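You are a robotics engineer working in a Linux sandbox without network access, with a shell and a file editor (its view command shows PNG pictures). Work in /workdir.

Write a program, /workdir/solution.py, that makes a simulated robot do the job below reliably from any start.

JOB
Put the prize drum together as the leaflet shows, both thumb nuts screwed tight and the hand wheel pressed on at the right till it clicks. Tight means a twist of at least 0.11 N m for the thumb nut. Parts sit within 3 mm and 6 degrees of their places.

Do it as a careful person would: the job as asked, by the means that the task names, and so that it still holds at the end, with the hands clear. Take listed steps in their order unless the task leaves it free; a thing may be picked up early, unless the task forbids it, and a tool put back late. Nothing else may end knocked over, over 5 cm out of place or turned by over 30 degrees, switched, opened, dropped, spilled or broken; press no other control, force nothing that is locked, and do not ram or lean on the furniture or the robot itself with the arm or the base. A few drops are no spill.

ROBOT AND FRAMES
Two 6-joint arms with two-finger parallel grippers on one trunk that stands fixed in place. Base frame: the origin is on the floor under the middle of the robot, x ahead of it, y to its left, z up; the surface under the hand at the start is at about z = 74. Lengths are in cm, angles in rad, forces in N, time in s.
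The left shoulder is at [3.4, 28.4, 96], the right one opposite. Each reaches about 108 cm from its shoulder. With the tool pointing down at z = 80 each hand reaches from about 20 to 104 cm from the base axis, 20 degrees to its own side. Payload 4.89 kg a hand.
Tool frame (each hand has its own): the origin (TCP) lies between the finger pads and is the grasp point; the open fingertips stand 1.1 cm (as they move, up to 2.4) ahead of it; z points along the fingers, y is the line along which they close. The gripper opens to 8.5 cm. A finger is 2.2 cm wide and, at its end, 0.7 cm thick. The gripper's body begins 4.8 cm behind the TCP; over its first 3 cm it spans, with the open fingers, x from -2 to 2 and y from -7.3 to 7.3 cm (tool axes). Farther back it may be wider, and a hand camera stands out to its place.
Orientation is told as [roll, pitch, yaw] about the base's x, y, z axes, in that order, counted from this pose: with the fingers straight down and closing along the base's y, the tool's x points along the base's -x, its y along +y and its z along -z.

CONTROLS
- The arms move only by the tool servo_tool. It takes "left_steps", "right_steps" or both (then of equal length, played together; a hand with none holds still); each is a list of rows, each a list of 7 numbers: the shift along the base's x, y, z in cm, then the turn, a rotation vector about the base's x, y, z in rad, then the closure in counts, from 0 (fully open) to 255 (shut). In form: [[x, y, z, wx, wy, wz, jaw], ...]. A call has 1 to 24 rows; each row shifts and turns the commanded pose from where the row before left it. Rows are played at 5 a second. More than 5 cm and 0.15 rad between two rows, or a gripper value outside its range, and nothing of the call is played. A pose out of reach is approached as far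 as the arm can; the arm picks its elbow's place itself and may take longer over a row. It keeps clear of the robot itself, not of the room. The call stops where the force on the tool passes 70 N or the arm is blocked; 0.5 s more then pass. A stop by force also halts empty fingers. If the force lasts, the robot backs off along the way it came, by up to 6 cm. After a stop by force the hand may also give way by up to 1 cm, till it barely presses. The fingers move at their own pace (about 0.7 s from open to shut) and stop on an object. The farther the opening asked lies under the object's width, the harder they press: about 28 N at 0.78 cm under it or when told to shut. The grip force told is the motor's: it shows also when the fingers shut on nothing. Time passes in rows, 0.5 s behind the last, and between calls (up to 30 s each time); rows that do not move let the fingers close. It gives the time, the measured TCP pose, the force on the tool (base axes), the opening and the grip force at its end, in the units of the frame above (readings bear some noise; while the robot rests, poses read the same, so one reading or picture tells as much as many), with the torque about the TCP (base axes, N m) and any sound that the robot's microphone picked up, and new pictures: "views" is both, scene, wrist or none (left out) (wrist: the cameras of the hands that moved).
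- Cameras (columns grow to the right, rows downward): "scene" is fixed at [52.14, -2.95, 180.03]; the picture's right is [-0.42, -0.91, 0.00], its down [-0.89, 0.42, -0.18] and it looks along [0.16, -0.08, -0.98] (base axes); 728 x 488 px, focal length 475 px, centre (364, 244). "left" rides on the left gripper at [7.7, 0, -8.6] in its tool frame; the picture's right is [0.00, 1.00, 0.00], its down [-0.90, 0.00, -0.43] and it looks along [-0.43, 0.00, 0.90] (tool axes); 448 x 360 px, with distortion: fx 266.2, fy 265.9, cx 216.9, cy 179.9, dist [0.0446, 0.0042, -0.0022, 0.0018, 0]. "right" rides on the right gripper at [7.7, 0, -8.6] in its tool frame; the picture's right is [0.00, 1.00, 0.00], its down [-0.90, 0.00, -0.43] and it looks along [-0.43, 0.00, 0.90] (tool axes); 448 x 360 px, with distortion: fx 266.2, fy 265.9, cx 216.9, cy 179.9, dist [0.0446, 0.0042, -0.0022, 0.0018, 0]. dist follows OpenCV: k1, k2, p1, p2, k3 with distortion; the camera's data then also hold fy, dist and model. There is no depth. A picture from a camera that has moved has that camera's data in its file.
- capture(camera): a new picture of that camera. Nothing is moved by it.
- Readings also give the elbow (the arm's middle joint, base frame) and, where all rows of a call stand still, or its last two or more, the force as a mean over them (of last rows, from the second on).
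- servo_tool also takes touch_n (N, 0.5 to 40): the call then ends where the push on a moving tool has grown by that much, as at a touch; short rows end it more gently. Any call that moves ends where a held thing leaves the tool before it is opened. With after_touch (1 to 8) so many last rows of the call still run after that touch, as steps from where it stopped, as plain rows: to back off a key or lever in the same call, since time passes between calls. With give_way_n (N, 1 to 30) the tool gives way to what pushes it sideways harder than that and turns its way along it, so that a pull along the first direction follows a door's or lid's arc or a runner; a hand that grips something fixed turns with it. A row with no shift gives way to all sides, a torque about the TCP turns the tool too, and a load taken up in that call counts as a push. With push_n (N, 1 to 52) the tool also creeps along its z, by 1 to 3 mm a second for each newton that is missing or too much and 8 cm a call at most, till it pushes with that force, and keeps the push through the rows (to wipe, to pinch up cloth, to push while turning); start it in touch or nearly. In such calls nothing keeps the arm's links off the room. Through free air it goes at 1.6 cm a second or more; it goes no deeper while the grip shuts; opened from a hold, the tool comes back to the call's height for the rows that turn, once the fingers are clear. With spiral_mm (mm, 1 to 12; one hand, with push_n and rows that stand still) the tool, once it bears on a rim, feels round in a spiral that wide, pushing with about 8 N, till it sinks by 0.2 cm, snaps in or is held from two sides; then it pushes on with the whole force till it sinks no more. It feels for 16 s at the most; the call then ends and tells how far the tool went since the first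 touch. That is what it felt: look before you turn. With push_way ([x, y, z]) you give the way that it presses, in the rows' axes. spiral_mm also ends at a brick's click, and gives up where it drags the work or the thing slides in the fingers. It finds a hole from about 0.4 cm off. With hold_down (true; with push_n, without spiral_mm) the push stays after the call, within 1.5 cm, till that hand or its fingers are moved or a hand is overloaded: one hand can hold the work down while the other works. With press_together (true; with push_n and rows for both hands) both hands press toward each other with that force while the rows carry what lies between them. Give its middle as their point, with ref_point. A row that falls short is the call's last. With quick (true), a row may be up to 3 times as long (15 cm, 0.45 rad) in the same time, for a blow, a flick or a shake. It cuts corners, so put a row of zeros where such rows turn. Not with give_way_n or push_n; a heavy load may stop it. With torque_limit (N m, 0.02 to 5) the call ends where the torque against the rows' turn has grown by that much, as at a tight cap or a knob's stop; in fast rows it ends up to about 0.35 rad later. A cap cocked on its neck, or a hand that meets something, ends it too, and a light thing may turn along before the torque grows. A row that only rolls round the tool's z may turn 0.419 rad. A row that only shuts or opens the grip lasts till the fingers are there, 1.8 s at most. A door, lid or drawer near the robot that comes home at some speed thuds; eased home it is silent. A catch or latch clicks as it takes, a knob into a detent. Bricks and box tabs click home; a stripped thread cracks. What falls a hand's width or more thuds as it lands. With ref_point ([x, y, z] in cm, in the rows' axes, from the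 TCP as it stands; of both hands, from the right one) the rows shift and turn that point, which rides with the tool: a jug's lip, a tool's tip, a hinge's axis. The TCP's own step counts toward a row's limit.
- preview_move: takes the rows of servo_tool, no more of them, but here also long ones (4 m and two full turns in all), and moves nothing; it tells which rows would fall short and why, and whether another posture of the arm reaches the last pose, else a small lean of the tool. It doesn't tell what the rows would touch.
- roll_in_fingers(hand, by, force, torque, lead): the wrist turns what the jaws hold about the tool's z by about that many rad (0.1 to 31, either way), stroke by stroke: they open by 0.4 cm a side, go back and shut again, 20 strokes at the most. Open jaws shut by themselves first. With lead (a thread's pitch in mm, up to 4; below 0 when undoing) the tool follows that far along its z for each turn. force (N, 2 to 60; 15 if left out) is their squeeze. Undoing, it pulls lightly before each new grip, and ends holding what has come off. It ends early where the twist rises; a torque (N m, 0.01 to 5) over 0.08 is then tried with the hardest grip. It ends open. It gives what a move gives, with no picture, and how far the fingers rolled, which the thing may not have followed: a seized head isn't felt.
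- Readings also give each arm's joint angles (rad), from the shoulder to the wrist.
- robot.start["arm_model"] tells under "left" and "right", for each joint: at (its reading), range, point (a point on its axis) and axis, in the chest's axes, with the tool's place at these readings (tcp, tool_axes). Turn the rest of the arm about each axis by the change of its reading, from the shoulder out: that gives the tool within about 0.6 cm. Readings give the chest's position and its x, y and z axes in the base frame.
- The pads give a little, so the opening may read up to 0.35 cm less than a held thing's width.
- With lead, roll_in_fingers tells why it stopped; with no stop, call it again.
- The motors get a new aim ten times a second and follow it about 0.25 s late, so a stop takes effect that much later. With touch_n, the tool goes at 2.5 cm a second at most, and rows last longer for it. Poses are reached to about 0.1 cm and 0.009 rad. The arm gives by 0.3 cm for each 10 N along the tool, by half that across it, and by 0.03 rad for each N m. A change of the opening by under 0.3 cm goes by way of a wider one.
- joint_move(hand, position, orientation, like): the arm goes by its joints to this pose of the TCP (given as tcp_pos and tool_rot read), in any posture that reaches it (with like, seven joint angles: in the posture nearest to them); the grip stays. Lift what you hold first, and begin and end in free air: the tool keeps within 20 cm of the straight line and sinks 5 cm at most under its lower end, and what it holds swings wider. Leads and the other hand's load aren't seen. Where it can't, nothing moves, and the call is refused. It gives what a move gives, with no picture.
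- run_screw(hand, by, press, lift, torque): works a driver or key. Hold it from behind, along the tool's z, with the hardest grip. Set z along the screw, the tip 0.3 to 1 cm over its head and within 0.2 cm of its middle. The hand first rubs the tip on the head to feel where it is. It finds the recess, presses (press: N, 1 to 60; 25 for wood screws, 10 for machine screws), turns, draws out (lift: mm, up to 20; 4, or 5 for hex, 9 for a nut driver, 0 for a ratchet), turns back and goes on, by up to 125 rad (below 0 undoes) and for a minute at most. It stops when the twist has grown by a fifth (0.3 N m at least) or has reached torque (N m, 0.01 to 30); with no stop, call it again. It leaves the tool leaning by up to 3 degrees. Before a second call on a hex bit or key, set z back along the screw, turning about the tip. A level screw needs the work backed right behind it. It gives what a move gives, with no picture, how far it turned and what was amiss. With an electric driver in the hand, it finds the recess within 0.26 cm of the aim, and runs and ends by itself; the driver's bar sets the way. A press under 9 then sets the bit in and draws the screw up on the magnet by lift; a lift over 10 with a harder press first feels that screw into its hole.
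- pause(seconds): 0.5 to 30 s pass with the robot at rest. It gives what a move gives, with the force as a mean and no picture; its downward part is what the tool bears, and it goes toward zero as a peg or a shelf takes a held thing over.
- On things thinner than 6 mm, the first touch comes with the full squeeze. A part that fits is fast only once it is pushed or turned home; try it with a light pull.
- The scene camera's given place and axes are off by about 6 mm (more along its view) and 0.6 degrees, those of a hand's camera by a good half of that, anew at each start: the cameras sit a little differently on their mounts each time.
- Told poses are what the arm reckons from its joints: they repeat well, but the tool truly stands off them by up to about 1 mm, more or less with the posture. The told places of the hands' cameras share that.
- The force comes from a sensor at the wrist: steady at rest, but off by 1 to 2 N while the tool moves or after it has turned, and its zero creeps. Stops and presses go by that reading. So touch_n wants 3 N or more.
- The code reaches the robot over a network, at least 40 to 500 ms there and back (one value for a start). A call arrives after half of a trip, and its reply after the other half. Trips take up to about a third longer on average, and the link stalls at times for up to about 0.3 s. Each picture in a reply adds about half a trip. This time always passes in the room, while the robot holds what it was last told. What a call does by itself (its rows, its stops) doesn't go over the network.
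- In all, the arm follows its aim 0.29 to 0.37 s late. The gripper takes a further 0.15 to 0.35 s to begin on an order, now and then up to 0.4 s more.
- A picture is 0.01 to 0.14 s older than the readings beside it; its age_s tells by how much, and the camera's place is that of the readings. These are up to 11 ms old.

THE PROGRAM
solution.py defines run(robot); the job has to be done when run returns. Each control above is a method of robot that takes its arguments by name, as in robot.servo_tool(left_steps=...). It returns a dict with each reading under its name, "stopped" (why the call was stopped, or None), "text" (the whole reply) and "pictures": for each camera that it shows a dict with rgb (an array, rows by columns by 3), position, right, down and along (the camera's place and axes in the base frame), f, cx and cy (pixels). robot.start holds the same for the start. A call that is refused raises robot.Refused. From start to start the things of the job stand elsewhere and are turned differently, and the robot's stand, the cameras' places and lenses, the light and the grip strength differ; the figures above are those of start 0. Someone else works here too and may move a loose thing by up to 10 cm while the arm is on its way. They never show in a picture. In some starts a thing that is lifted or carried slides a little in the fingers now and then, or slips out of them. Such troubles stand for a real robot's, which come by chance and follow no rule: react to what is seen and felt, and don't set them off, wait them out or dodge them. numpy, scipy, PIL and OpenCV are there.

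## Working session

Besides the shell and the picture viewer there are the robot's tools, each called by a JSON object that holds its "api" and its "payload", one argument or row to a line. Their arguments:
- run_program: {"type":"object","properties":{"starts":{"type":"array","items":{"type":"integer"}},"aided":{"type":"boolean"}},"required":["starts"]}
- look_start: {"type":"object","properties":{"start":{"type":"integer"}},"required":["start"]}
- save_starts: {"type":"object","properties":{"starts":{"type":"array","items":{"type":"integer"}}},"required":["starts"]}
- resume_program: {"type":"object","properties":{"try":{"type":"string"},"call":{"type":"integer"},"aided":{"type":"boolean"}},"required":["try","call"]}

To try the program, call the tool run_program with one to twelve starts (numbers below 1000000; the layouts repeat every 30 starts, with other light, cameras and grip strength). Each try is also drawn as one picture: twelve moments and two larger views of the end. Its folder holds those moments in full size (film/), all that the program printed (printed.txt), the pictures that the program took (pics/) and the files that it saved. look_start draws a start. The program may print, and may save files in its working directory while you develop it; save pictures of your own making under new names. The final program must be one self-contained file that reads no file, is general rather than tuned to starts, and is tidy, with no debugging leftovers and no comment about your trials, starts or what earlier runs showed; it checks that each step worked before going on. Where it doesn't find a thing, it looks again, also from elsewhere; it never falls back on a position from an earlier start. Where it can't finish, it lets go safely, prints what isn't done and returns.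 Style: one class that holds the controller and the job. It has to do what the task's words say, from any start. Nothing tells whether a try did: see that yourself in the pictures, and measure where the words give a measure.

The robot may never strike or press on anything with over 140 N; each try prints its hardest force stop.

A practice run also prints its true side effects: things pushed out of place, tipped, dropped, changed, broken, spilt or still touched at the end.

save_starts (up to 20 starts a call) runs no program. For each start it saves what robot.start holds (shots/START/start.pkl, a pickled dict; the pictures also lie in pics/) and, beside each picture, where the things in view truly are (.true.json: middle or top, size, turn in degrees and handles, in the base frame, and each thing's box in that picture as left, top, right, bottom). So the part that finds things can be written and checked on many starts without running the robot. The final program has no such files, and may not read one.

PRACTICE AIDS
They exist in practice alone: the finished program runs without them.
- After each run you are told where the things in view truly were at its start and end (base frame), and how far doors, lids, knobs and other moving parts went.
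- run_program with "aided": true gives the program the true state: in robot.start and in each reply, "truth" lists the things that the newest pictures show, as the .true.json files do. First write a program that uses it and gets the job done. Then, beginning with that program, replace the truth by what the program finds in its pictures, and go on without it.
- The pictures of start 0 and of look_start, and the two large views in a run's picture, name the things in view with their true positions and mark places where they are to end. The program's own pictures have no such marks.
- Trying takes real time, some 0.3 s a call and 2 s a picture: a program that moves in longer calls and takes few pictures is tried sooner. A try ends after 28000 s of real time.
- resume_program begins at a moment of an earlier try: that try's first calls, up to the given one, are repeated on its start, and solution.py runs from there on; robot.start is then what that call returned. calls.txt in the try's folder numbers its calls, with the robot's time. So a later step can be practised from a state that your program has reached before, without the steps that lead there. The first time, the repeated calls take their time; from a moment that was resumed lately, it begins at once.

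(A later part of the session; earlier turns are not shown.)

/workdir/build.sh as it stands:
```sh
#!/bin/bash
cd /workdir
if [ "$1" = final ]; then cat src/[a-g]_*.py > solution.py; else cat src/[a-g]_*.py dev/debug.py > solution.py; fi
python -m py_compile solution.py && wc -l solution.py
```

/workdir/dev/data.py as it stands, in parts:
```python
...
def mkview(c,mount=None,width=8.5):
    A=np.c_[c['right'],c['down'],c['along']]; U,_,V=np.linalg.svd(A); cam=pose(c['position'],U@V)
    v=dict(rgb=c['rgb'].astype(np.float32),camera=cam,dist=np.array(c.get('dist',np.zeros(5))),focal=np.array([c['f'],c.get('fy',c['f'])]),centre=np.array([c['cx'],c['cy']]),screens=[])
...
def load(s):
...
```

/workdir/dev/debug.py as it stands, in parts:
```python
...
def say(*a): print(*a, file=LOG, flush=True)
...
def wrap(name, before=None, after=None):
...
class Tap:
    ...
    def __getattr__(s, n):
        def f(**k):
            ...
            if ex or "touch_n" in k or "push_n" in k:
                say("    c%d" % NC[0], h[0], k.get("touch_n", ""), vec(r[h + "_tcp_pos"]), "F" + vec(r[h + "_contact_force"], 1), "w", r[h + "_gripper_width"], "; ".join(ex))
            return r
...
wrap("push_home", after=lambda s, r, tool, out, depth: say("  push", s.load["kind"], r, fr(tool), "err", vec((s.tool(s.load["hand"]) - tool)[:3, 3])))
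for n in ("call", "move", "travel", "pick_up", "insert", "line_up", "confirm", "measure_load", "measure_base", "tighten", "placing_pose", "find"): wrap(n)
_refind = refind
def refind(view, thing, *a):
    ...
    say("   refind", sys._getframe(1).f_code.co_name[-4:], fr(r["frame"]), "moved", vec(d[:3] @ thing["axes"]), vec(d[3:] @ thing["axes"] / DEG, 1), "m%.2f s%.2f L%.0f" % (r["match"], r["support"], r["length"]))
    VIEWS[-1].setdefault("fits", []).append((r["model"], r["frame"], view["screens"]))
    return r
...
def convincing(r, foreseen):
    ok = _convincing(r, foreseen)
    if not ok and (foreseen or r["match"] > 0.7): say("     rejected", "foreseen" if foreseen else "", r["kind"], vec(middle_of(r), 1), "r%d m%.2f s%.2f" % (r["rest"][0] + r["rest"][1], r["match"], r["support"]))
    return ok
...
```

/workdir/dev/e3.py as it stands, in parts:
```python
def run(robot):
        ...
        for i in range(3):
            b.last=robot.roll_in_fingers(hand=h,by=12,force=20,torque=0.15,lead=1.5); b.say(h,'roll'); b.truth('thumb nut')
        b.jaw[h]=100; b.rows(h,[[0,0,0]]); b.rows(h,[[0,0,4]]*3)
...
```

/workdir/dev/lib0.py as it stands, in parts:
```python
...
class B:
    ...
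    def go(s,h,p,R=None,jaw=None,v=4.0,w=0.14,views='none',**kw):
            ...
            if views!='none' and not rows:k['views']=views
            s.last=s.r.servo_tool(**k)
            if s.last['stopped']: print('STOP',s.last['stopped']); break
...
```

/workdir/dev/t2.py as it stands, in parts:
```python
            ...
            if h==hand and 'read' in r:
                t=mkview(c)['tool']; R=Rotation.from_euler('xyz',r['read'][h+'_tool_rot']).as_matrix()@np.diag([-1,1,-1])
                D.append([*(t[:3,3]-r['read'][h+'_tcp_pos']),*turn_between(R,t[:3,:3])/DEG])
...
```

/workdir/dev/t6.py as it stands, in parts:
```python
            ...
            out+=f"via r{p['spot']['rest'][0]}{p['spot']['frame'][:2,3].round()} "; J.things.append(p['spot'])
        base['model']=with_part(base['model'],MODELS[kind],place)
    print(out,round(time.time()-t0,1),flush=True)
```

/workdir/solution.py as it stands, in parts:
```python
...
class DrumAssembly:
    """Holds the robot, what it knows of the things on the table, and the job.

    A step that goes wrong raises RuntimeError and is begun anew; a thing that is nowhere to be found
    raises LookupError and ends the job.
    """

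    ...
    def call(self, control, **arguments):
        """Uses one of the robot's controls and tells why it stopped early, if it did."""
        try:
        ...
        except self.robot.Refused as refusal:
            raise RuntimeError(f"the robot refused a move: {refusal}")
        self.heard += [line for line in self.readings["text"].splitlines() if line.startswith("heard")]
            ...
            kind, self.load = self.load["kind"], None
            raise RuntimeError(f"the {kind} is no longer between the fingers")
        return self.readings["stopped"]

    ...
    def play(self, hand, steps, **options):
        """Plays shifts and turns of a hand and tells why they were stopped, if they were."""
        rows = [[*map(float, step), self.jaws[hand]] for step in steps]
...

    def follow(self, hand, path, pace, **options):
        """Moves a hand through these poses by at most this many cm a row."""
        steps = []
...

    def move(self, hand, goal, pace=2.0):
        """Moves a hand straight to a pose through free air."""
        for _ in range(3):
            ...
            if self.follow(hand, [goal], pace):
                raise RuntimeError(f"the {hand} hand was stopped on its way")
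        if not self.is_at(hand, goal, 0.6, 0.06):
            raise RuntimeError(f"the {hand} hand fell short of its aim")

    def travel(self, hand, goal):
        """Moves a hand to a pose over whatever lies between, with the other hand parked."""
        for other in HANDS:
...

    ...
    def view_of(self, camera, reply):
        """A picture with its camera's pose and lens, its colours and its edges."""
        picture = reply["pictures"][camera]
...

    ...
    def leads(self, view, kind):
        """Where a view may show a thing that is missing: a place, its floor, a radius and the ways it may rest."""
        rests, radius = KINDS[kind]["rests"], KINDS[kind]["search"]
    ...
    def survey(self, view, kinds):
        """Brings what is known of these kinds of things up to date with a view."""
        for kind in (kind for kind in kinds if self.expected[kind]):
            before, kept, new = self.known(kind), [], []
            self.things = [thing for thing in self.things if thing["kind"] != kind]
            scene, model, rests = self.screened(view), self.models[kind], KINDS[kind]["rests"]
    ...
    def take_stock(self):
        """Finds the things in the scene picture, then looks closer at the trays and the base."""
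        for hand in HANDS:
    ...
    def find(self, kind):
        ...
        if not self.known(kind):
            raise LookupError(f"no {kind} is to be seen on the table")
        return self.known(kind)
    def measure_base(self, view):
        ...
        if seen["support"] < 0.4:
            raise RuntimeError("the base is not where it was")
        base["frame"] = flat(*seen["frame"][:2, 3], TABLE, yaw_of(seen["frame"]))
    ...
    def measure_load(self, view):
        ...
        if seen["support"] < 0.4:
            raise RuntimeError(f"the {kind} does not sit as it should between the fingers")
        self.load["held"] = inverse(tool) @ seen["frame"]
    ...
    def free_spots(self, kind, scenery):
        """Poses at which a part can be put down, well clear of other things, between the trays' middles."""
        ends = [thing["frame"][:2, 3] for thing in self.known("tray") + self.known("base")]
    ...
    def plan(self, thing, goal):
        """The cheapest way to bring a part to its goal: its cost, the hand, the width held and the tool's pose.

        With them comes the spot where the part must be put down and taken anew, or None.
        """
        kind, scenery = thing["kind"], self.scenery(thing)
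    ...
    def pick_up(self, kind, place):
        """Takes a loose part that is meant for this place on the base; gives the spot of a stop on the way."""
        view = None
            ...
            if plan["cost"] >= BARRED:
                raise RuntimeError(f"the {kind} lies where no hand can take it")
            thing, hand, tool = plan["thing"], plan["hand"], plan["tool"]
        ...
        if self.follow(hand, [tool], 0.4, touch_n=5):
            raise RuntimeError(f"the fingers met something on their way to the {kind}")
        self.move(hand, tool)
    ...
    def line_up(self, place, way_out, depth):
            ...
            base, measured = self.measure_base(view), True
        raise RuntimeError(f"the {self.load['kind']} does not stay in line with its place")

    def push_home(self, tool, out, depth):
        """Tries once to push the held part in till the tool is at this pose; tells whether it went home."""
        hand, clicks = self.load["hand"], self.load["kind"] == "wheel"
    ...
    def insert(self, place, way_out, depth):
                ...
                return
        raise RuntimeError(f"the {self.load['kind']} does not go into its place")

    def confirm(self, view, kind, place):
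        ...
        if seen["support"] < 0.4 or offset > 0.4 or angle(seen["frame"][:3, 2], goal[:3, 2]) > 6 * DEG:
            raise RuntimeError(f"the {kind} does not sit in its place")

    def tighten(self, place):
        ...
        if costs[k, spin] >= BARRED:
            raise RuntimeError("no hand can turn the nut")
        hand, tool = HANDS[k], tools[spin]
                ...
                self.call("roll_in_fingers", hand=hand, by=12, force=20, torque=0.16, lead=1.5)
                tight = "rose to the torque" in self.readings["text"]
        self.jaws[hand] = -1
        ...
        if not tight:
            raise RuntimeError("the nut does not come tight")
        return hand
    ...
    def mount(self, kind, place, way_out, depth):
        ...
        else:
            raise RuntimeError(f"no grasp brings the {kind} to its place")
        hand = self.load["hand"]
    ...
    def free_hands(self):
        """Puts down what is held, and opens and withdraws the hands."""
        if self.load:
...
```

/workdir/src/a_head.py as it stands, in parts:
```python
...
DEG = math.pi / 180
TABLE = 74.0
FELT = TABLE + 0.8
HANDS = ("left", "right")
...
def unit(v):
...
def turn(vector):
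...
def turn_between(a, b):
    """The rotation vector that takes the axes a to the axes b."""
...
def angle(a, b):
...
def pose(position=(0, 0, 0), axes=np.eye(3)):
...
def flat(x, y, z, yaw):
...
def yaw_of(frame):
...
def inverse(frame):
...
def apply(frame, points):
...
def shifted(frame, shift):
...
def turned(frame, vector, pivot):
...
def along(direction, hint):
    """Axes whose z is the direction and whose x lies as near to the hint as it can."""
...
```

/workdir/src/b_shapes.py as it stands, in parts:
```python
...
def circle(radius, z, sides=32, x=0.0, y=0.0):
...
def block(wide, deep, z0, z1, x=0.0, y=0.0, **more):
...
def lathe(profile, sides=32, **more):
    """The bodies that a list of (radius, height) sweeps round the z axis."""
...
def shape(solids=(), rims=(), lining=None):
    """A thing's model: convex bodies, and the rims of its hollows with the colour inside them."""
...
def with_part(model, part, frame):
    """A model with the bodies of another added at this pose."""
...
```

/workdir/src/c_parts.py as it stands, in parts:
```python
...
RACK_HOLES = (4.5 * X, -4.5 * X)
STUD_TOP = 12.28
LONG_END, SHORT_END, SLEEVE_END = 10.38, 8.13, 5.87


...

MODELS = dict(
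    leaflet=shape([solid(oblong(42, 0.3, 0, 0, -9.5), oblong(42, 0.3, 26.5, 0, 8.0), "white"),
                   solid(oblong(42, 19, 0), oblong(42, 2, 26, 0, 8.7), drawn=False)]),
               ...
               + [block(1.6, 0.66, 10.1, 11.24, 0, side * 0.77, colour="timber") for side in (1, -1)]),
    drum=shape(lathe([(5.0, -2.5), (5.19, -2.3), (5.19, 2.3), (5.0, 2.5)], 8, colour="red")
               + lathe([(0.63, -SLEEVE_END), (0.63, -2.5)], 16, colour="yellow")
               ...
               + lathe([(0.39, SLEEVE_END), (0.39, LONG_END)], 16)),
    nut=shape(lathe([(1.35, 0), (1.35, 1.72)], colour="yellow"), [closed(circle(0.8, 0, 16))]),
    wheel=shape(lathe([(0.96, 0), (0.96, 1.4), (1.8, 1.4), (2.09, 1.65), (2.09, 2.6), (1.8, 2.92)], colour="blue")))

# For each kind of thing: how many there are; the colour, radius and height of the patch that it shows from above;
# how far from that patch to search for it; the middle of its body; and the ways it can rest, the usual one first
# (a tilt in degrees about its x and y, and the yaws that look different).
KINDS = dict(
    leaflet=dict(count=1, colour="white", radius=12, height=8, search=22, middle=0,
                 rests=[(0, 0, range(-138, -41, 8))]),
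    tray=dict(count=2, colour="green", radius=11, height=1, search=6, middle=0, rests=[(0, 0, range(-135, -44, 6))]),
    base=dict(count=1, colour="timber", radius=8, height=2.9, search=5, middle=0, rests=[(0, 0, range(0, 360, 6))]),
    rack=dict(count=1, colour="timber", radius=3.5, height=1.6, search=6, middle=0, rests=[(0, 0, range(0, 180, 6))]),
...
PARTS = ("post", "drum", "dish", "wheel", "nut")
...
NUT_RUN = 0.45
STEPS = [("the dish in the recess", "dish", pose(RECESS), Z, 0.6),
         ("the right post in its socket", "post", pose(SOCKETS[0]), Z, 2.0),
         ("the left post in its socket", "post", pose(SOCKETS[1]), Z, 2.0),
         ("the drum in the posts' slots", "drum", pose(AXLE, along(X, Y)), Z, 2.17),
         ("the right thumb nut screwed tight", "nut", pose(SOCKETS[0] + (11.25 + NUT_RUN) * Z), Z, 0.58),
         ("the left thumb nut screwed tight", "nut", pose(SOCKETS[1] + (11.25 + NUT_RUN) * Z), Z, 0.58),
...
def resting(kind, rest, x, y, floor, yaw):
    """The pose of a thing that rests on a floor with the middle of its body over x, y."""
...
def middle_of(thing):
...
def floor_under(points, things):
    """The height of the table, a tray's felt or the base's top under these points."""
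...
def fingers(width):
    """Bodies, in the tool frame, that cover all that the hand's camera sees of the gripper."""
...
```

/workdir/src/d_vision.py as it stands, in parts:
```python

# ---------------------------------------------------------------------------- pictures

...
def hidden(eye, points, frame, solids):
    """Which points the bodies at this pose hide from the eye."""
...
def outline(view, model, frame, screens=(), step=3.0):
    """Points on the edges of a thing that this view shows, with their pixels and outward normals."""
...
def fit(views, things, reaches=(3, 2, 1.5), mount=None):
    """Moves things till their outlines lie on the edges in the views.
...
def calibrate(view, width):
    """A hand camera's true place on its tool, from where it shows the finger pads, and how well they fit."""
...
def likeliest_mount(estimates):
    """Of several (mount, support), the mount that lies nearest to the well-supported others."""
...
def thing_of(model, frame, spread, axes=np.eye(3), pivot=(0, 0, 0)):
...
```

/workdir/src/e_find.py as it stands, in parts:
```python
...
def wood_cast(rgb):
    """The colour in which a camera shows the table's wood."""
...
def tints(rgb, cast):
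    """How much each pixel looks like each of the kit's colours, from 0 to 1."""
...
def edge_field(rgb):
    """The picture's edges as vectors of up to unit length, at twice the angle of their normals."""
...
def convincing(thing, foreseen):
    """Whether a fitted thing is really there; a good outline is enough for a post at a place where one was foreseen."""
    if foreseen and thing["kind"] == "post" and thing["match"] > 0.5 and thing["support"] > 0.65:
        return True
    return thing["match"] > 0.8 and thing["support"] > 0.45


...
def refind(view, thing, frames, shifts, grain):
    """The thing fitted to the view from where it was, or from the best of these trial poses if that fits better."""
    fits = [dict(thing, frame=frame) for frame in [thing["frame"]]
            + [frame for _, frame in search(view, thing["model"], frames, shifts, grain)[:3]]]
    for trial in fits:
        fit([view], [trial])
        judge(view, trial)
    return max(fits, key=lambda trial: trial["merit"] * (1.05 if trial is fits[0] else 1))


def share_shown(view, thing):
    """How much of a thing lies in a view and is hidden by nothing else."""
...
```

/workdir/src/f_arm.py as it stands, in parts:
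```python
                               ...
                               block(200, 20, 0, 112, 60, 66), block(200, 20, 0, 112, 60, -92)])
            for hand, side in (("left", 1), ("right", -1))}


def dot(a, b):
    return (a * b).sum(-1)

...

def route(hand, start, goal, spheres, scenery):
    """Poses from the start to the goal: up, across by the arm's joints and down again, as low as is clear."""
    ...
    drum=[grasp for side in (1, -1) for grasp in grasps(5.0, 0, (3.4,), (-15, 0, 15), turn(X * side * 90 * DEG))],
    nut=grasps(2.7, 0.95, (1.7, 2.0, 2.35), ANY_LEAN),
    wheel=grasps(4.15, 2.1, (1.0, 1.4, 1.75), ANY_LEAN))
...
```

```bash
cd /workdir; python - <<'E'
def sub(f,a,b):
    s=open(f).read(); assert s.count(a)==1,(f,a,s.count(a)); open(f,'w').write(s.replace(a,b))
# parts
sub('src/c_parts.py','''MODELS = dict(
''','''SHAFT = (lathe([(0.63, -SLEEVE_END), (0.63, -2.5)], 16, colour="yellow")
         + lathe([(0.63, 2.5), (0.63, SLEEVE_END)], 16, colour="yellow")
         + lathe([(0.39, -SHORT_END), (0.39, -SLEEVE_END)], 16)
         + lathe([(0.39, SLEEVE_END), (0.39, LONG_END)], 16))
MODELS = dict(
''')
s=open('src/c_parts.py').read()
a=s.index('    drum=shape(lathe('); b=s.index('    nut=shape(')
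s=s[:a]+'    drum=shape(lathe([(5.0, -2.5), (5.19, -2.3), (5.19, 2.3), (5.0, 2.5)], 8, colour="red") + SHAFT),\n'+s[b:]
s=s.replace('''colour="blue")))

''','''colour="blue")))

# Once mounted, the drum spins freely: its body is then only something in the way, with no known outline.
MOUNTED = dict(MODELS, drum=shape(lathe([(5.2, -2.5), (5.2, 2.5)], 16, drawn=False) + SHAFT))

''')
open('src/c_parts.py','w').write(s)
# find
sub('src/e_find.py','''    """Whether a fitted thing is really there; a good outline is enough for a post at a place where one was foreseen."""
    if foreseen and thing["kind"] == "post" and thing["match"] > 0.5 and thing["support"] > 0.65:
        return True
    return thing["match"] > 0.8 and thing["support"] > 0.45
''','''    """Whether a fitted thing is really there.  A post has nearly the table's colour, so its outline must tell."""
    if thing["kind"] != "post":
        return thing["match"] > 0.8 and thing["support"] > 0.45
    if foreseen and thing["frame"][2, 2] > 0.9:
        return thing["match"] > 0.4 and thing["support"] > 0.6
    return thing["match"] > 0.6 and thing["support"] > 0.76
''')
sub('src/e_find.py','''    for trial in fits:
        fit([view], [trial])
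        judge(view, trial)
    return max(fits, key=lambda trial: trial["merit"] * (1.05 if trial is fits[0] else 1))
''','''    for trial in fits:
        fit([view], [trial])
        step = np.array([apply(trial["frame"] - thing["frame"], thing["pivot"]),
                         turn_between(thing["frame"][:3, :3], trial["frame"][:3, :3])]) @ thing["axes"]
        judge(view, trial)["merit"] -= 0.15 * np.abs(step.ravel() / thing["spread"]).sum()
    return max(fits, key=lambda trial: trial["merit"])
''')
sub('src/e_find.py','''    """The thing fitted to the view from where it was, or from the best of these trial poses if that fits better."""''',
'''    """The thing fitted to the view from where it was, or from one of these trial poses if that fits much better."""''')
sub('src/f_arm.py','''            for hand, side in (("left", 1), ("right", -1))}
''','''            for hand, side in (("left", 1), ("right", -1))}

# The space that loose things can take up anywhere on the table.
CLUTTER = (np.eye(4), [block(120, 200, TABLE, TABLE + 15, 100)])
''')
E
cat > src/g_job.py <<'E'


# ---------------------------------------------------------------------------- the job

ATTEMPTS = 8
NUT_TORQUE = 0.15


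class DrumAssembly:
    """Holds the robot, what it knows of the things on the table, and the job.

    A step that goes wrong raises RuntimeError and is begun anew; a thing that is nowhere to be found
    raises LookupError and ends the job.
    """

    def __init__(self, robot):
        self.robot = robot
        self.readings = robot.start
        self.heard = []
        self.picture_numbers = itertools.count(1)
        self.jaws = dict.fromkeys(HANDS, 0)
        self.mounts = {hand: [] for hand in HANDS}
        self.casts = {name: wood_cast(picture["rgb"].astype(np.float32))
                      for name, picture in robot.start["pictures"].items()}
        self.models = dict(MODELS)
        self.expected = {kind: KINDS[kind]["count"] for kind in KINDS}
        self.things = []
        self.load = None
        self.last_grasp, self.failed_grasps = None, []
        self.done = {}

    # ------------------------------------------------------------------ moving

    def call(self, control, **arguments):
        """Uses one of the robot's controls and tells why it stopped early, if it did."""
        try:
            self.readings = getattr(self.robot, control)(**arguments)
        except self.robot.Refused as refusal:
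            raise RuntimeError(f"the robot refused a move: {refusal}")
        self.heard += [line for line in self.readings["text"].splitlines() if line.startswith("heard")]
        if self.load and abs(self.width(self.load["hand"]) - self.load["width"]) > 0.7:
            kind, self.load = self.load["kind"], None
            raise RuntimeError(f"the {kind} is no longer between the fingers")
        return self.readings["stopped"]

    def tool(self, hand):
        axes = Rotation.from_euler("xyz", self.readings[hand + "_tool_rot"]).as_matrix() @ DOWN
        return pose(self.readings[hand + "_tcp_pos"], axes)

    def width(self, hand):
        return self.readings[hand + "_gripper_width"]

    def is_at(self, hand, goal, shift, twist):
        step = step_between(self.tool(hand), goal)
        return np.linalg.norm(step[:3]) < shift and np.linalg.norm(step[3:]) < twist

    def play(self, hand, steps, **options):
        """Plays shifts and turns of a hand and tells why they were stopped, if they were."""
        rows = [[*map(float, step), self.jaws[hand]] for step in steps]
        for first in range(0, len(rows), 24):
            stopped = self.call("servo_tool", **{hand + "_steps": rows[first:first + 24]}, **options)
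            if stopped:
                return stopped
        return None

    def follow(self, hand, path, pace, **options):
        """Moves a hand through these poses by at most this many cm a row."""
        steps = []
        for a, b in zip([self.tool(hand), *path], path):
            step = step_between(a, b)
            count = math.ceil(max(np.linalg.norm(step[:3]) / pace, np.linalg.norm(step[3:]) / 0.14, 1e-9))
            steps += [step / count] * count
        return self.play(hand, steps, **options)

    def move(self, hand, goal, pace=2.0):
        """Moves a hand straight to a pose through free air."""
        for _ in range(3):
            if self.is_at(hand, goal, 0.035, 0.005):
                return
            if self.follow(hand, [goal], pace):
                raise RuntimeError(f"the {hand} hand was stopped on its way")
        if not self.is_at(hand, goal, 0.6, 0.06):
            raise RuntimeError(f"the {hand} hand fell short of its aim")

    def travel(self, hand, goal):
        """Moves a hand to a pose over whatever lies between, with the other hand parked."""
        for other in HANDS:
            if other != hand and goal is not PARKED[hand]:
                self.park(other)
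        spheres, scenery = hand_spheres(self.width(hand)), self.scenery()
        if self.load:
            corners = np.vstack([body["corners"] for body in MODELS[self.load["kind"]]["solids"]])
            corners = apply(self.load["held"], corners[::1 + len(corners) // 60])
            spheres = np.vstack([spheres, np.hstack([corners, np.tile([0, 1], (len(corners), 1))])])
        elif not self.is_at(hand, goal, 6.0, math.pi):
            scenery.append(CLUTTER)
        if not self.is_at(hand, goal, 1.5, 0.15):
            if self.follow(hand, route(hand, self.tool(hand), goal, spheres, scenery)[1:], 4.0):
                raise RuntimeError(f"the {hand} hand was stopped on its way")
        self.move(hand, goal)

    def park(self, hand):
        if not self.is_at(hand, PARKED[hand], 2.0, 0.2):
            self.travel(hand, PARKED[hand])

    def set_jaws(self, hand, width):
        self.jaws[hand] = int(np.clip((OPEN - width) * 30, 0, 255))
        self.play(hand, np.zeros((1, 6)))

    def reach_for(self, hand, tool, width, kind):
        """From the stand-off, brings the fingers round a part of this width and shuts them on it."""
        self.set_jaws(hand, width + SLACK)
        self.move(hand, tool @ pose(-STAND_OFF * Z))
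        if self.follow(hand, [tool], 0.4, touch_n=5):
            raise RuntimeError(f"the fingers met something on their way to the {kind}")
        self.move(hand, tool)
        self.set_jaws(hand, 0)
        if abs(self.width(hand) - width) > 0.55:
            raise RuntimeError(f"the fingers missed the {kind}")

    def withdraw(self, hand):
        """Opens the fingers a little, draws the hand back along them and opens them wide."""
        if self.jaws[hand] == 255:
            self.set_jaws(hand, self.width(hand) + SLACK)
        self.move(hand, self.tool(hand) @ pose(-STAND_OFF * Z))
        self.set_jaws(hand, OPEN)

    # ------------------------------------------------------------------ seeing

    def known(self, kind):
        return [thing for thing in self.things if thing["kind"] == kind and not thing.get("gone")]

    def scenery(self, without=None):
        return [(thing["frame"], thing["model"]["solids"]) for thing in self.things if thing is not without]

    def screened(self, view, without=None):
        return dict(view, screens=view["screens"] + self.scenery(without))

    def view_of(self, camera, reply):
        """A picture with its camera's pose and lens, its colours and its edges."""
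        picture = reply["pictures"][camera]
        rgb = picture["rgb"].astype(np.float32)
        view = dict(tints(rgb, self.casts[camera]), rgb=rgb, edges=edge_field(rgb), screens=[],
                    number=next(self.picture_numbers),
                    camera=pose(picture["position"], along(np.array(picture["along"]), np.array(picture["right"]))),
                    focal=np.array([picture["f"], picture.get("fy", picture["f"])]),
                    centre=np.array([picture["cx"], picture["cy"]]), dist=np.array(picture.get("dist", np.zeros(5))))
        if camera in HANDS:
            tool, width = self.tool(camera), self.width(camera)
            view.update(tool=tool, camera=tool @ CAMERA_MOUNT, screens=[(tool, fingers(width))])
            if width > OPEN - 0.1 and len(self.mounts[camera]) < 12:
                self.mounts[camera].append(calibrate(view, width))
            view["camera"] = tool @ likeliest_mount(self.mounts[camera])
        return view

    def look(self, hand):
        self.play(hand, np.zeros((2, 6)), views="wrist")
        return self.view_of(hand, self.readings)

    def look_down(self, place, distance):
        """A picture of a place from the hand that can best take it, or None if neither can."""
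        tools = np.array([pose(place, turn(Z * yaw * DEG) @ turn(Y * lean * DEG) @ DOWN)
                          @ pose(distance * unit(np.array([0.33, 0, -0.94])) - CAMERA_MOUNT[:3, 3])
                          for yaw in range(0, 360, 15) for lean in (15, 0, -15)])
        blocked = sum(hidden(place, (tools @ CAMERA_MOUNT)[:, :3, 3], *body) for body in self.scenery())
        costs = np.array([difficulty(hand, tools, OPEN, self.scenery() + [CLUTTER]) + np.tile([0, 0.2, 1], 24)
                          + 3 * blocked + 0.01 * np.linalg.norm(PARKED[hand][:3, 3] - place) for hand in HANDS])
        k, best = np.unravel_index(costs.argmin(), costs.shape)
        if costs[k, best] >= BARRED:
            return None
        self.travel(HANDS[k], tools[best])
        return self.look(HANDS[k])

    def leads(self, view, kind):
        """Where a view may show a thing that is missing: a place, its floor, a radius and the ways it may rest."""
        rests, radius = KINDS[kind]["rests"], KINDS[kind]["search"]
        floors = self.things if kind in PARTS + ("rack",) else []
        leads = [(place, float(floor_under(place, floors)), radius, rests) for place in patches(view, kind, floors)]
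        if kind == "post":
            return [(apply(rack["frame"], hole), FELT, 1.0, rests[:1])
                    for rack in self.known("rack") for hole in RACK_HOLES] + leads
        return [lead for lead in leads if kind != "rack" or lead[1] == FELT]

    def survey(self, view, kinds):
        """Brings what is known of these kinds of things up to date with a view.

        A thing that is not where it was counts as gone, but is kept clear of till it turns up elsewhere.
        """
        for kind in (kind for kind in kinds if self.expected[kind]):
            before, kept, new, gone = [thing for thing in self.things if thing["kind"] == kind], [], [], []
            self.things = [thing for thing in self.things if thing["kind"] != kind]
            scene, model, rests = self.screened(view), self.models[kind], KINDS[kind]["rests"]
            for old in before:
                shown = share_shown(scene, old)
                thing = shown > 0.6 and recognise(scene, kind, model, middle_of(old), old["floor"], 2.5, rests)
                if thing and convincing(thing, foreseen=True) and apart(middle_of(thing), kept):
                    kept.append(thing)
                elif shown < 0.85 and not old.get("gone"):
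                    kept.append(old)
                else:
                    gone.append(dict(old, gone=True))
            for place, floor, radius, rests in self.leads(scene, kind) if len(kept) < self.expected[kind] else []:
                thing = apart(place, kept + new) and recognise(scene, kind, model, place, floor, radius, rests)
                if (thing and convincing(thing, foreseen=radius <= 1) and share_shown(scene, thing) > 0.55
                        and apart(middle_of(thing), kept + new)):
                    new.append(thing)
            self.things += (kept + sorted(new, key=lambda thing: -thing["merit"]) + gone)[:self.expected[kind]]

    def inspect(self, place):
        view = self.look_down(place, 38.0)
        if view:
            self.survey(view, list(KINDS)[1:])

    def take_stock(self):
        """Finds the things in the scene picture, then looks closer at the trays and the base."""
        for hand in HANDS:
            self.park(hand)
        self.survey(self.view_of("scene", self.robot.capture(camera="scene")), KINDS)
        for thing in sorted(self.known("tray") + self.known("base"), key=lambda thing: thing["frame"][1, 3]):
            self.inspect(thing["frame"][:3, 3])

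    def find(self, kind):
        """The things of a kind; if none is known, the whole table is searched."""
        if not self.known(kind):
            self.take_stock()
        for x, y in itertools.product((60, 85), (-60, -35, -10, 15, 35)):
            if not self.known(kind):
                self.inspect(np.array([x, y, TABLE]))
        if not self.known(kind):
            raise LookupError(f"no {kind} is to be seen on the table")
        return self.known(kind)

    def base(self):
        return (self.known("base") if self.load else self.find("base"))[0]

    def measure_base(self, view):
        """Fits the base, with what is on it, to a close view and gives its pose."""
        base = self.base()
        trials = [turned(base["frame"], Z * yaw * DEG, base["frame"][:3, 3]) for yaw in (-2, 0, 2)]
        start = thing_of(base["model"], base["frame"], (0.5, 0.5, 0.05, 0.003, 0.003, 0.03))
        seen = refind(self.screened(view, base), start, trials, grid(1.2, 0.15), 0.15)
        if seen["support"] < 0.4:
            raise RuntimeError("the base is not where it was")
        base["frame"] = flat(*seen["frame"][:2, 3], TABLE, yaw_of(seen["frame"]))
        return seen["frame"]

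    def measure_load(self, view):
        """Fits the held part to a view: it may have slid down between the fingers or turned about them."""
        tool, kind = view["tool"], self.load["kind"]
        frame, (x, y, z) = tool @ self.load["held"], tool[:3, :3].T
        downs = unit(np.array([self.load["down"], -tool[2, :3]]) * [1, 0, 1])
        across = 0.07 + 0.2 * np.linalg.norm(downs[0] - downs[1])
        start = thing_of(MODELS[kind], frame, (0.05, across, 0.3, 0.02, 0.004, 0.004),
                         tool[:3, :3] @ along(downs.sum(0), Y), apply(inverse(self.load["held"]), Z))
        trials = [turned(frame, y * tilt * DEG, tool[:3, 3] + z) for tilt in range(-30, 31, 3)]
        seen = refind(self.screened(view), start, trials, grid(1.5, 0.15, x, z), 0.15)
        if seen["support"] < 0.4:
            raise RuntimeError(f"the {kind} does not sit as it should between the fingers")
        self.load["held"] = inverse(tool) @ seen["frame"]
        view["screens"] = view["screens"] + [(seen["frame"], MODELS[kind]["solids"])]

    def sits(self, view, kind, place):
        """Whether a view shows a part at its place on the base."""
        body, middle = MODELS[kind], KINDS[kind]["middle"] * Z
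        goal = self.base()["frame"] @ place
        goal = self.measure_base(dict(view, screens=view["screens"] + [(goal, body["solids"])])) @ place
        start = thing_of(body, goal, (0.2, 0.2, 0.2, 0.03, 0.03, 1.0 if kind == "drum" else 0.05), goal[:3, :3], middle)
        trials = [goal @ spin for spin in spins(72)[:9 if kind == "drum" else 1]]
        seen = refind(self.screened(view), start, trials, grid(0.45, 0.15), 0.15)
        return (convincing(dict(seen, kind=kind), foreseen=True)
                and np.linalg.norm(apply(seen["frame"] - goal, middle)) < 0.4
                and angle(seen["frame"][:3, 2], goal[:3, 2]) < 6 * DEG)

    def is_in_place(self, kind, place):
        """Goes to look whether a part sits at its place on the base."""
        view = self.look_down(apply(self.base()["frame"] @ place, KINDS[kind]["middle"] * Z), 28.0)
        return view is not None and self.sits(view, kind, place)

    # ------------------------------------------------------------------ planning

    def free_spots(self, kind, scenery):
        """Poses at which a part can be put down, well clear of other things, between the trays' middles."""
        ends = [thing["frame"][:2, 3] for thing in self.things if thing["kind"] in ("tray", "base")]
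        points = np.array([[*(a + (b - a) * share), 0] for a, b in itertools.combinations_with_replacement(ends, 2)
                           for share in np.linspace(0, 1, 9)])
        points = (points[:, None] + grid(9, 3)).reshape(-1, 3)
        floors = floor_under(points, self.known("tray"))
        size = dict(post=7.0, drum=9.0).get(kind, 3.5)
        ring = np.vstack([circle(radius, 0.55, 24) for radius in np.arange(0, size, 0.5)])
        room = distances(points[:, None] + floors[:, None, None] * Z + ring, scenery).min(1)
        wide = distances(points + (floors[:, None] + 9) * Z, scenery)
        chosen = []
        for k in np.argsort(-wide, kind="stable"):
            if room[k] > 0.5 and len(chosen) < 12 and all(np.linalg.norm(points[k] - points[j]) > 10 for j in chosen):
                chosen.append(k)
        return [dict(kind=kind, model=MODELS[kind], floor=floors[k], rest=rest,
                     frame=resting(kind, rest, *points[k, :2], floors[k], yaw * DEG))
                for k in chosen for rest in KINDS[kind]["rests"][:1 if kind == "drum" else 2]
                for yaw in (range(0, 360, 30) if len(rest[2]) > 1 else [0])]

    def plan(self, thing, goal):
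        """The cheapest way to bring a part to its goal: its cost, the hand, the width held and the tool's pose.

        With them comes the spot where the part must be put down and taken anew, or None.
        """
        kind, scenery = thing["kind"], self.scenery(thing)
        taking, tools = grasp_costs(kind, thing["frame"], scenery)
        for k, hand in enumerate(HANDS):
            taking[k] += (0.02 * np.linalg.norm(tools[..., :3, 3] - self.tool(hand)[:3, 3], axis=-1).clip(0, 40)
                          + 0.2 * unlike(tools, self.tool(hand)))
        for tool in self.failed_grasps:
            taking += 1 - unlike(tools, tool)
        direct = grasp_costs(kind, goal, scenery, resting_part=False)[0].min(2)
        onward, spots, by_spot = direct, [], None
        if (taking.min(2) + direct).min() > 7:
            spots = self.free_spots(kind, scenery)
        if spots:
            there = np.array([grasp_costs(kind, spot["frame"], scenery)[0].min(2) for spot in spots])
            for _ in range(2):
                by_spot = there + (there + onward).min((1, 2), keepdims=True) + 3
                onward = np.minimum(direct, by_spot.min(0))
        total = taking + onward[..., None]
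        k, grasp, spin = np.unravel_index(total.argmin(), total.shape)
        spot = None if onward[k, grasp] == direct[k, grasp] else spots[by_spot[:, k, grasp].argmin()]
        return dict(cost=total.min(), thing=thing, hand=HANDS[k], width=GRASPS[kind][grasp][0],
                    tool=tools[grasp, spin], spot=spot)

    def placing(self, frame):
        """The cost and the tool's pose for bringing the held part to this pose, or to one that looks the same."""
        hand = self.load["hand"]
        tools = frame @ SPINS[self.load["kind"]] @ inverse(self.load["held"])
        costs = (lean_cost(tools, False) + difficulty(hand, tools, self.load["width"] + SLACK, self.scenery())
                 + 0.2 * unlike(tools, self.tool(hand)))
        return costs.min(), tools[costs.argmin()]

    def placing_pose(self, frame):
        cost, tool = self.placing(frame)
        if cost >= BARRED:
            raise RuntimeError(f"the {self.load['kind']} cannot be put there as it is held")
        return tool

    def turning(self, nut):
        """The cost, the hand and the tool's pose for turning a nut that sits at this pose."""
        tools = nut @ SPINS["nut"] @ pose(2.7 * Z, DOWN)
        costs = np.array([sum(difficulty(hand, tools @ flat(0, 0, 0, roll), NUT_WIDTH + SLACK, self.scenery())
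                              for roll in (0, 1.3, 2.6)) + 0.2 * unlike(tools, self.tool(hand))
                          + 0.05 * np.linalg.norm(self.tool(hand)[:3, 3] - nut[:3, 3]) for hand in HANDS])
        k, spin = np.unravel_index(costs.argmin(), costs.shape)
        return costs.min(), HANDS[k], tools[spin]

    # ------------------------------------------------------------------ handling

    def pick_up(self, kind, place):
        """Takes a loose part that is meant for this place on the base; gives the spot of a stop on the way."""
        view = None
        for _ in range(6):
            plan = min((self.plan(thing, self.base()["frame"] @ place) for thing in self.find(kind)),
                       key=lambda plan: plan["cost"])
            if plan["cost"] >= BARRED:
                raise RuntimeError(f"the {kind} lies where no hand can take it")
            thing, hand, tool = plan["thing"], plan["hand"], plan["tool"]
            self.last_grasp, stand_off = tool, tool @ pose(-STAND_OFF * Z)
            if view and thing.get("seen_in") == view["number"] and self.is_at(hand, stand_off, 1.5, 0.3):
                break
            self.travel(hand, stand_off)
            count, view = len(self.known(kind)), self.look(hand)
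            self.survey(view, PARTS)
            if len(self.known(kind)) < count:
                raise RuntimeError(f"the {kind} is not where it was")
        else:
            raise RuntimeError(f"the {kind} is not to be seen well from close by")
        self.things = [other for other in self.things if other is not thing]
        self.reach_for(hand, tool, plan["width"], kind)
        tool = self.tool(hand)
        self.load = dict(kind=kind, hand=hand, width=plan["width"], held=inverse(tool) @ thing["frame"],
                         down=-tool[2, :3])
        self.move(hand, shifted(tool, 4 * Z), 0.8)
        return plan["spot"]

    def let_go(self):
        hand, self.load = self.load["hand"], None
        self.withdraw(hand)

    def put_down(self, spot, measure=True):
        """Lowers the held part onto a free spot till it touches, and lets go of it."""
        hand = self.load["hand"]
        self.travel(hand, shifted(self.placing_pose(spot["frame"]), 3 * Z))
        if measure:
            self.measure_load(self.look(hand))
        tool = self.placing_pose(spot["frame"])
        self.move(hand, shifted(tool, 2.5 * Z))
        self.follow(hand, [shifted(tool, -1.5 * Z)], 0.12, touch_n=3)
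        self.let_go()
        self.things.append(spot)

    def line_up(self, place, way_out, depth):
        """Holds the part beside its place and measures both; gives the tool's pose for it there, and the way out."""
        hand, base, measured = self.load["hand"], self.base()["frame"], False
        for _ in range(4):
            tool, out = self.placing_pose(base @ place), base[:3, :3] @ way_out
            aside = tool[:3, 0] - (tool[:3, 0] @ out) * out
            lookout = shifted(tool, (depth + 1.5) * out - 2.5 * aside)
            if measured and self.is_at(hand, lookout, 1.0, 0.1):
                return tool, out
            self.travel(hand, lookout)
            view = self.look(hand)
            self.measure_load(view)
            base, measured = self.measure_base(view), True
        raise RuntimeError(f"the {self.load['kind']} does not stay in line with its place")

    def push_home(self, tool, out, depth):
        """Tries once to push the held part in till the tool is at this pose; tells whether it went home."""
        hand, clicks = self.load["hand"], self.load["kind"] == "wheel"
        self.move(hand, shifted(tool, (depth + 0.5) * out))
        self.heard, before = [], depth + 0.2
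        for _ in range(4):
            touched = self.follow(hand, [shifted(tool, -0.6 * out)], 0.05 if clicks else 0.08,
                                  touch_n=3 if clicks else 12)
            gap = (self.tool(hand) - tool)[:3, 3] @ out
            if clicks and any("snap" in sound for sound in self.heard):
                return True
            if not clicks and touched and gap < min(0.35 * depth, 0.3):
                return True
            if not touched or gap > before - 0.05:
                break
            before = gap
        self.move(hand, shifted(self.tool(hand), (depth + 1.0 - gap) * out), 0.5)
        return False

    def insert(self, place, way_out, depth):
        """Brings the held part to its place on the base; if it misses, it is aimed anew and tried round the aim."""
        for offset in np.vstack([np.zeros((2, 3)), circle(0.12, 0, 4), circle(0.22, 0, 6)]):
            tool, out = self.line_up(place, way_out, depth)
            if self.push_home(shifted(tool, along(out, tool[:3, 1]) @ offset), out, depth):
                return
        raise RuntimeError(f"the {self.load['kind']} does not go into its place")

    def tighten(self, place):
        """Screws down the nut that sits on a stud at this place, till the twist has risen; gives the hand used."""
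        for measured in (False, True):
            cost, hand, tool = self.turning(self.base()["frame"] @ place)
            if cost >= BARRED:
                raise RuntimeError("no hand can turn the nut")
            self.travel(hand, tool @ pose(-STAND_OFF * Z))
            if not measured:
                self.sits(self.look(hand), "nut", place)
        self.reach_for(hand, tool, NUT_WIDTH, "nut")
        for _ in range(4):
            self.call("roll_in_fingers", hand=hand, by=12, force=20, torque=NUT_TORQUE, lead=1.5)
            tight = "rose to the torque" in self.readings["text"]
            if tight:
                break
        self.set_jaws(hand, NUT_WIDTH + SLACK)
        self.withdraw(hand)
        if not tight:
            raise RuntimeError("the nut does not come tight")
        return hand

    def free_hands(self):
        """Puts down what is held, and opens and withdraws the hands."""
        if self.load:
            spots = self.free_spots(self.load["kind"], self.scenery())
            try:
                self.put_down(min(spots, key=lambda spot: self.placing(spot["frame"])[0]), measure=False)
            except (RuntimeError, ValueError):
                if self.load:
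                    tool = self.tool(self.load["hand"])
                    self.follow(self.load["hand"], [shifted(tool, (TABLE - tool[2, 3]) * Z)], 0.3, touch_n=4)
                    self.let_go()
        for hand in HANDS:
            if self.jaws[hand]:
                self.withdraw(hand)

    # ------------------------------------------------------------------ the steps

    def note_done(self):
        """Brings the base's model and the counts of loose parts into line with the steps that are done."""
        model = MODELS["base"]
        for kind, place in self.done.values():
            model = with_part(model, MOUNTED[kind], place)
        self.models["base"] = self.base()["model"] = model
        for kind in PARTS:
            self.expected[kind] = KINDS[kind]["count"] - sum(kind == used for used, _ in self.done.values())

    def mount(self, kind, place, way_out, depth):
        """Brings a loose part to its place on the base and checks that it sits there."""
        for _ in range(4):
            spot = self.pick_up(kind, place)
            if spot is None:
                break
            self.put_down(spot)
        else:
            raise RuntimeError(f"no grasp brings the {kind} to its place")
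        hand = self.load["hand"]
        self.insert(place, way_out, depth)
        self.let_go()
        if not (self.sits(self.look(hand), kind, place) or self.is_in_place(kind, place)):
            raise RuntimeError(f"the {kind} does not sit in its place")

    def attempt(self, name, kind, place, way_out, depth, again):
        """Tries one step of the leaflet; after a setback it first sees how things stand."""
        if again:
            self.free_hands()
            self.take_stock()
        if not (again and self.is_in_place(kind, place)):
            self.mount(kind, place, way_out, depth)
        if kind == "nut":
            hand, place = self.tighten(place), shifted(place, -NUT_RUN * Z)
            if not (self.sits(self.look(hand), kind, place) or self.is_in_place(kind, place)):
                raise RuntimeError("the nut is not down on its post")
        self.done[name] = kind, place
        self.note_done()

    def work(self, step):
        """Keeps at one step of the leaflet till it is done."""
        self.failed_grasps = []
        for count in range(ATTEMPTS):
            self.last_grasp = None
            try:
                return self.attempt(*step, again=count > 0)
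            except RuntimeError as trouble:
                print(f"Setback with {step[0]}: {trouble}.")
                self.failed_grasps += [] if self.last_grasp is None else [self.last_grasp]
        raise LookupError(f"{ATTEMPTS} attempts at one step went wrong")

    def run(self):
        for hand in HANDS:
            self.view_of(hand, self.robot.start)
        try:
            self.take_stock()
            for step in STEPS:
                self.work(step)
        except (RuntimeError, LookupError) as trouble:
            print(f"Giving up: {trouble}.")
        try:
            self.free_hands()
            for hand in HANDS:
                self.park(hand)
        except RuntimeError as trouble:
            print(f"The hands may not be clear: {trouble}.")
        undone = [name for name, *_ in STEPS if name not in self.done]
        print(f"Not done: {', '.join(undone)}." if undone else "The prize drum is put together.")


def run(robot):
    DrumAssembly(robot).run()
E
python - <<'E'
def sub(f,a,b):
    s=open(f).read(); assert s.count(a)==1,(f,a,s.count(a)); open(f,'w').write(s.replace(a,b))
sub('/workdir/src/f_arm.py','''def route(hand,''','''def unlike(tools, tool):
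    """How differently these tools are turned from another, from 0 to 1."""
    return np.linalg.norm(tools[..., :3, :3] - tool[:3, :3], axis=(-1, -2)).clip(0, 1)


def route(hand,''')
sub('/workdir/src/f_arm.py','nut=grasps(2.7,','nut=grasps(NUT_WIDTH,')
sub('/workdir/src/c_parts.py','STUD_TOP = 12.28\n','STUD_TOP = 12.28\nNUT_WIDTH = 2.7\n')
sub('/workdir/dev/debug.py','''"insert", "line_up", "confirm", "measure_load"''','''"insert", "line_up", "attempt", "reach_for", "measure_load"''')
sub('/workdir/dev/debug.py','''for n in ("call",''','''wrap("sits", after=lambda s, r, *a: say("  sits", a[1], r))
for n in ("call",''')
sub('/workdir/dev/debug.py','''VIEWS[-1].setdefault("fits", []).append((r["model"], r["frame"], view["screens"]))''','''VIEWS[-1].setdefault("fits", []).append((r["model"], r["frame"], view["screens"])); VIEWS[-1].setdefault("refinds", []).append((sys._getframe(1).f_code.co_name, thing, a, view["screens"], r))''')
sub('/workdir/dev/debug.py','''r["rest"][0] + r["rest"][1], r["match"]''','''sum(r.get("rest", (0, 0))[:2]), r["match"]''')
sub('/workdir/dev/t6.py','''        base['model']=with_part(base['model'],MODELS[kind],place)''','''        if kind=='nut': c,h,t=J.turning(base['frame']@place); out+=f"T{h[0]}{c:.1f} "
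        base['model']=with_part(base['model'],MODELS[kind],place)''')
E
./build.sh; python dev/t6.py | sed -E 's/via r[0-9]+\[[^]]*\] /> /g' | cut -c1-170
```

```text
1407 solution.py
0: d:l1.3/0 p:r0.8/0 p:l0.8/0 d:r0.7/0 n:r2.4/15 Tr3.0 n:l2.3/0 Tr3.1 w:r1.4/3  0.5
1: d:r1.1/0 p:r0.9/0 p:l0.5/0 d:r0.7/0 n:r1.5/0 Tr3.3 n:l0.9/0 Tr3.3 w:r3.0/45  0.6
2: d:l1.1/0 p:l0.6/0 p:l0.8/0 d:r3.9/0 > d:r0.8/0 n:l1.0/0 Tr3.2 n:l1.8/15 Tr3.0 w:r3.7/30  1.4
3: d:r1.2/0 p:l0.6/0 p:r0.9/0 d:r1.7/0 n:l1.2/0 Tr3.2 n:r1.7/0 Tr2.8 w:r3.0/45  0.7
4: d:l1.1/0 p:r0.6/0 p:r0.6/0 d:r0.9/0 n:l1.1/0 Tr2.7 n:l1.2/0 Tr2.8 w:l4.3/45  0.7
5: d:l1.0/0 p:l0.7/0 p:l0.8/0 d:r0.8/0 n:l1.2/0 Tr2.7 n:l1.4/0 Tr3.0 w:r3.0/45  0.6
6: d:l0.9/0 p:l0.5/0 p:l0.9/15 d:r0.9/0 n:l0.9/0 Tr2.9 n:l1.6/15 Tr2.9 w:r2.9/45  0.7
7: d:l1.2/0 p:l0.8/0 p:r0.8/0 d:r0.9/0 n:l1.1/0 Tr2.9 n:l1.1/0 Tr3.0 w:r3.0/45  0.7
8: d:r1.1/0 p:l0.5/0 p:l0.6/0 d:r0.9/0 n:l0.9/0 Tr2.7 n:l1.9/15 Tr3.0 w:r3.1/60  0.7
9: d:l0.9/0 p:l0.7/0 p:r0.8/0 d:r1.1/0 n:r1.2/0 Tr3.1 n:l1.9/15 Tr3.2 w:r1.3/18  0.7
10: d:r1.2/0 p:r0.8/0 p:l0.6/0 d:r0.7/0 n:l1.9/15 Tr3.5 n:l0.9/0 Tr3.3 w:r5.3/30 > w:r1.4/18  2.1
11: d:r1.0/0 p:l0.5/0 p:l0.5/0 d:r3.2/0 n:l1.5/0 Tr3.1 n:l2.4/0 Tr3.0 w:r3.2/45  0.7
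12: d:l1.5/15 p:r1.0/0 p:l0.8/0 d:r0.9/0 n:r2.3/15 Tr3.7 n:l2.7/30 Tr3.6 w:r3.2/45  0.5
13: d:l1.0/0 p:l0.7/0 p:l0.8/0 d:r2.5/0 n:l1.2/0 Tr3.1 n:l1.6/0 Tr2.9 w:r4.2/45  0.7
14: d:l1.3/0 p:r0.9/0 p:l0.8/0 d:r0.6/0 n:l2.0/15 Tr3.0 n:l1.5/0 Tr3.4 w:r3.0/45  0.6
15: d:l1.4/15 p:r0.7/0 p:r0.8/0 d:r1.1/0 n:l1.4/0 Tr3.0 n:r1.5/0 Tr2.7 w:r5.0/75  0.6
16: d:l1.1/0 p:l0.7/0 p:l0.8/0 d:r0.9/0 n:l1.7/0 Tr4.5 n:l1.9/0 Tr3.3 w:r5.6/30 > w:l1.7/18  2.4
17: d:r1.2/0 p:l0.9/15 p:l0.6/0 d:r0.8/0 n:l1.7/15 Tr6.8 n:l1.1/0 Tr3.8 w:r6.3/15 > w:r1.5/18  2.5
18: d:r1.2/0 p:r0.8/0 p:r1.2/15 d:r0.9/0 n:r1.2/0 Tr3.1 n:r1.2/0 Tr3.5 w:r3.0/45  0.6
19: d:r0.9/0 p:r1.6/15 p:l1.1/15 d:r0.9/15 n:l3.0/30 Tr3.2 n:l1.9/15 Tr3001.6 w:r3.0/45  0.5
20: d:l1.2/0 p:l0.6/0 p:l0.7/0 d:r0.9/0 n:l1.1/0 Tr3.7 n:l1.1/0 Tr3.2 w:r5.4/30 > w:r1.4/33  2.4
21: d:l1.3/0 p:l0.4/0 p:l0.5/0 d:r2.3/0 n:l1.0/0 Tr2.9 n:r1.8/0 Tr2.7 w:r3.0/45  0.7
22: d:l1.0/0 p:l0.7/0 p:l0.8/0 d:r0.6/0 n:l1.0/0 Tr2.7 n:l1.1/0 Tr3.2 w:r3.8/45  0.6
23: d:r1.1/0 p:r1.0/0 p:r1.3/15 d:r0.9/0 n:r2.0/15 Tr4.0 n:l2.3/15 Tr4.1 w:r4.1/45  0.5
24: d:r0.9/0 p:l0.5/0 p:r1.3/15 d:r0.8/0 n:l1.1/0 Tr2.9 n:l2.7/30 Tr3.0 w:r2.8/45  0.6
25: d:r1.0/0 p:l0.7/0 p:l1.1/0 d:r2.5/0 n:l1.2/0 Tr3.3 n:r1.2/0 Tr3.0 w:l3.5/45  0.7
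26: d:r1.1/0 p:r1.0/0 p:l0.8/15 d:r0.7/0 n:r2.0/15 Tr3.2 n:l1.8/15 Tr3.2 w:r3.1/45  0.6
27: d:l1.0/0 p:l0.7/0 p:l0.8/0 d:r0.9/0 n:l1.2/0 Tr3.1 n:l1.4/0 Tr3.4 w:r5.0/60  0.6
28: d:l1.1/0 p:l0.7/0 p:l0.7/0 d:r0.8/0 n:l1.1/0 Tr3.3 n:l1.8/0 Tr3.2 w:r4.1/60  0.6
29: d:l1.0/0 p:l0.7/0 p:l0.8/0 d:r1.0/0 n:l1.2/0 Tr3.5 n:l1.1/0 Tr3.2 w:r6.0/60  0.6
```

```bash
cd /workdir; python - <<'E'
def sub(f,a,b):
    s=open(f).read(); assert s.count(a)==1,(f,a,s.count(a)); open(f,'w').write(s.replace(a,b))
sub('/workdir/src/g_job.py','''            model = with_part(model, MOUNTED[kind], place)
''','''            model = with_part(model, MOUNTED[kind], place)
            there = middle_of(dict(kind=kind, frame=self.base()["frame"] @ place))
            self.things = [thing for thing in self.things if thing["kind"] != kind or apart(there, [thing])]
''')
E
./build.sh
```

```text
1409 solution.py
```

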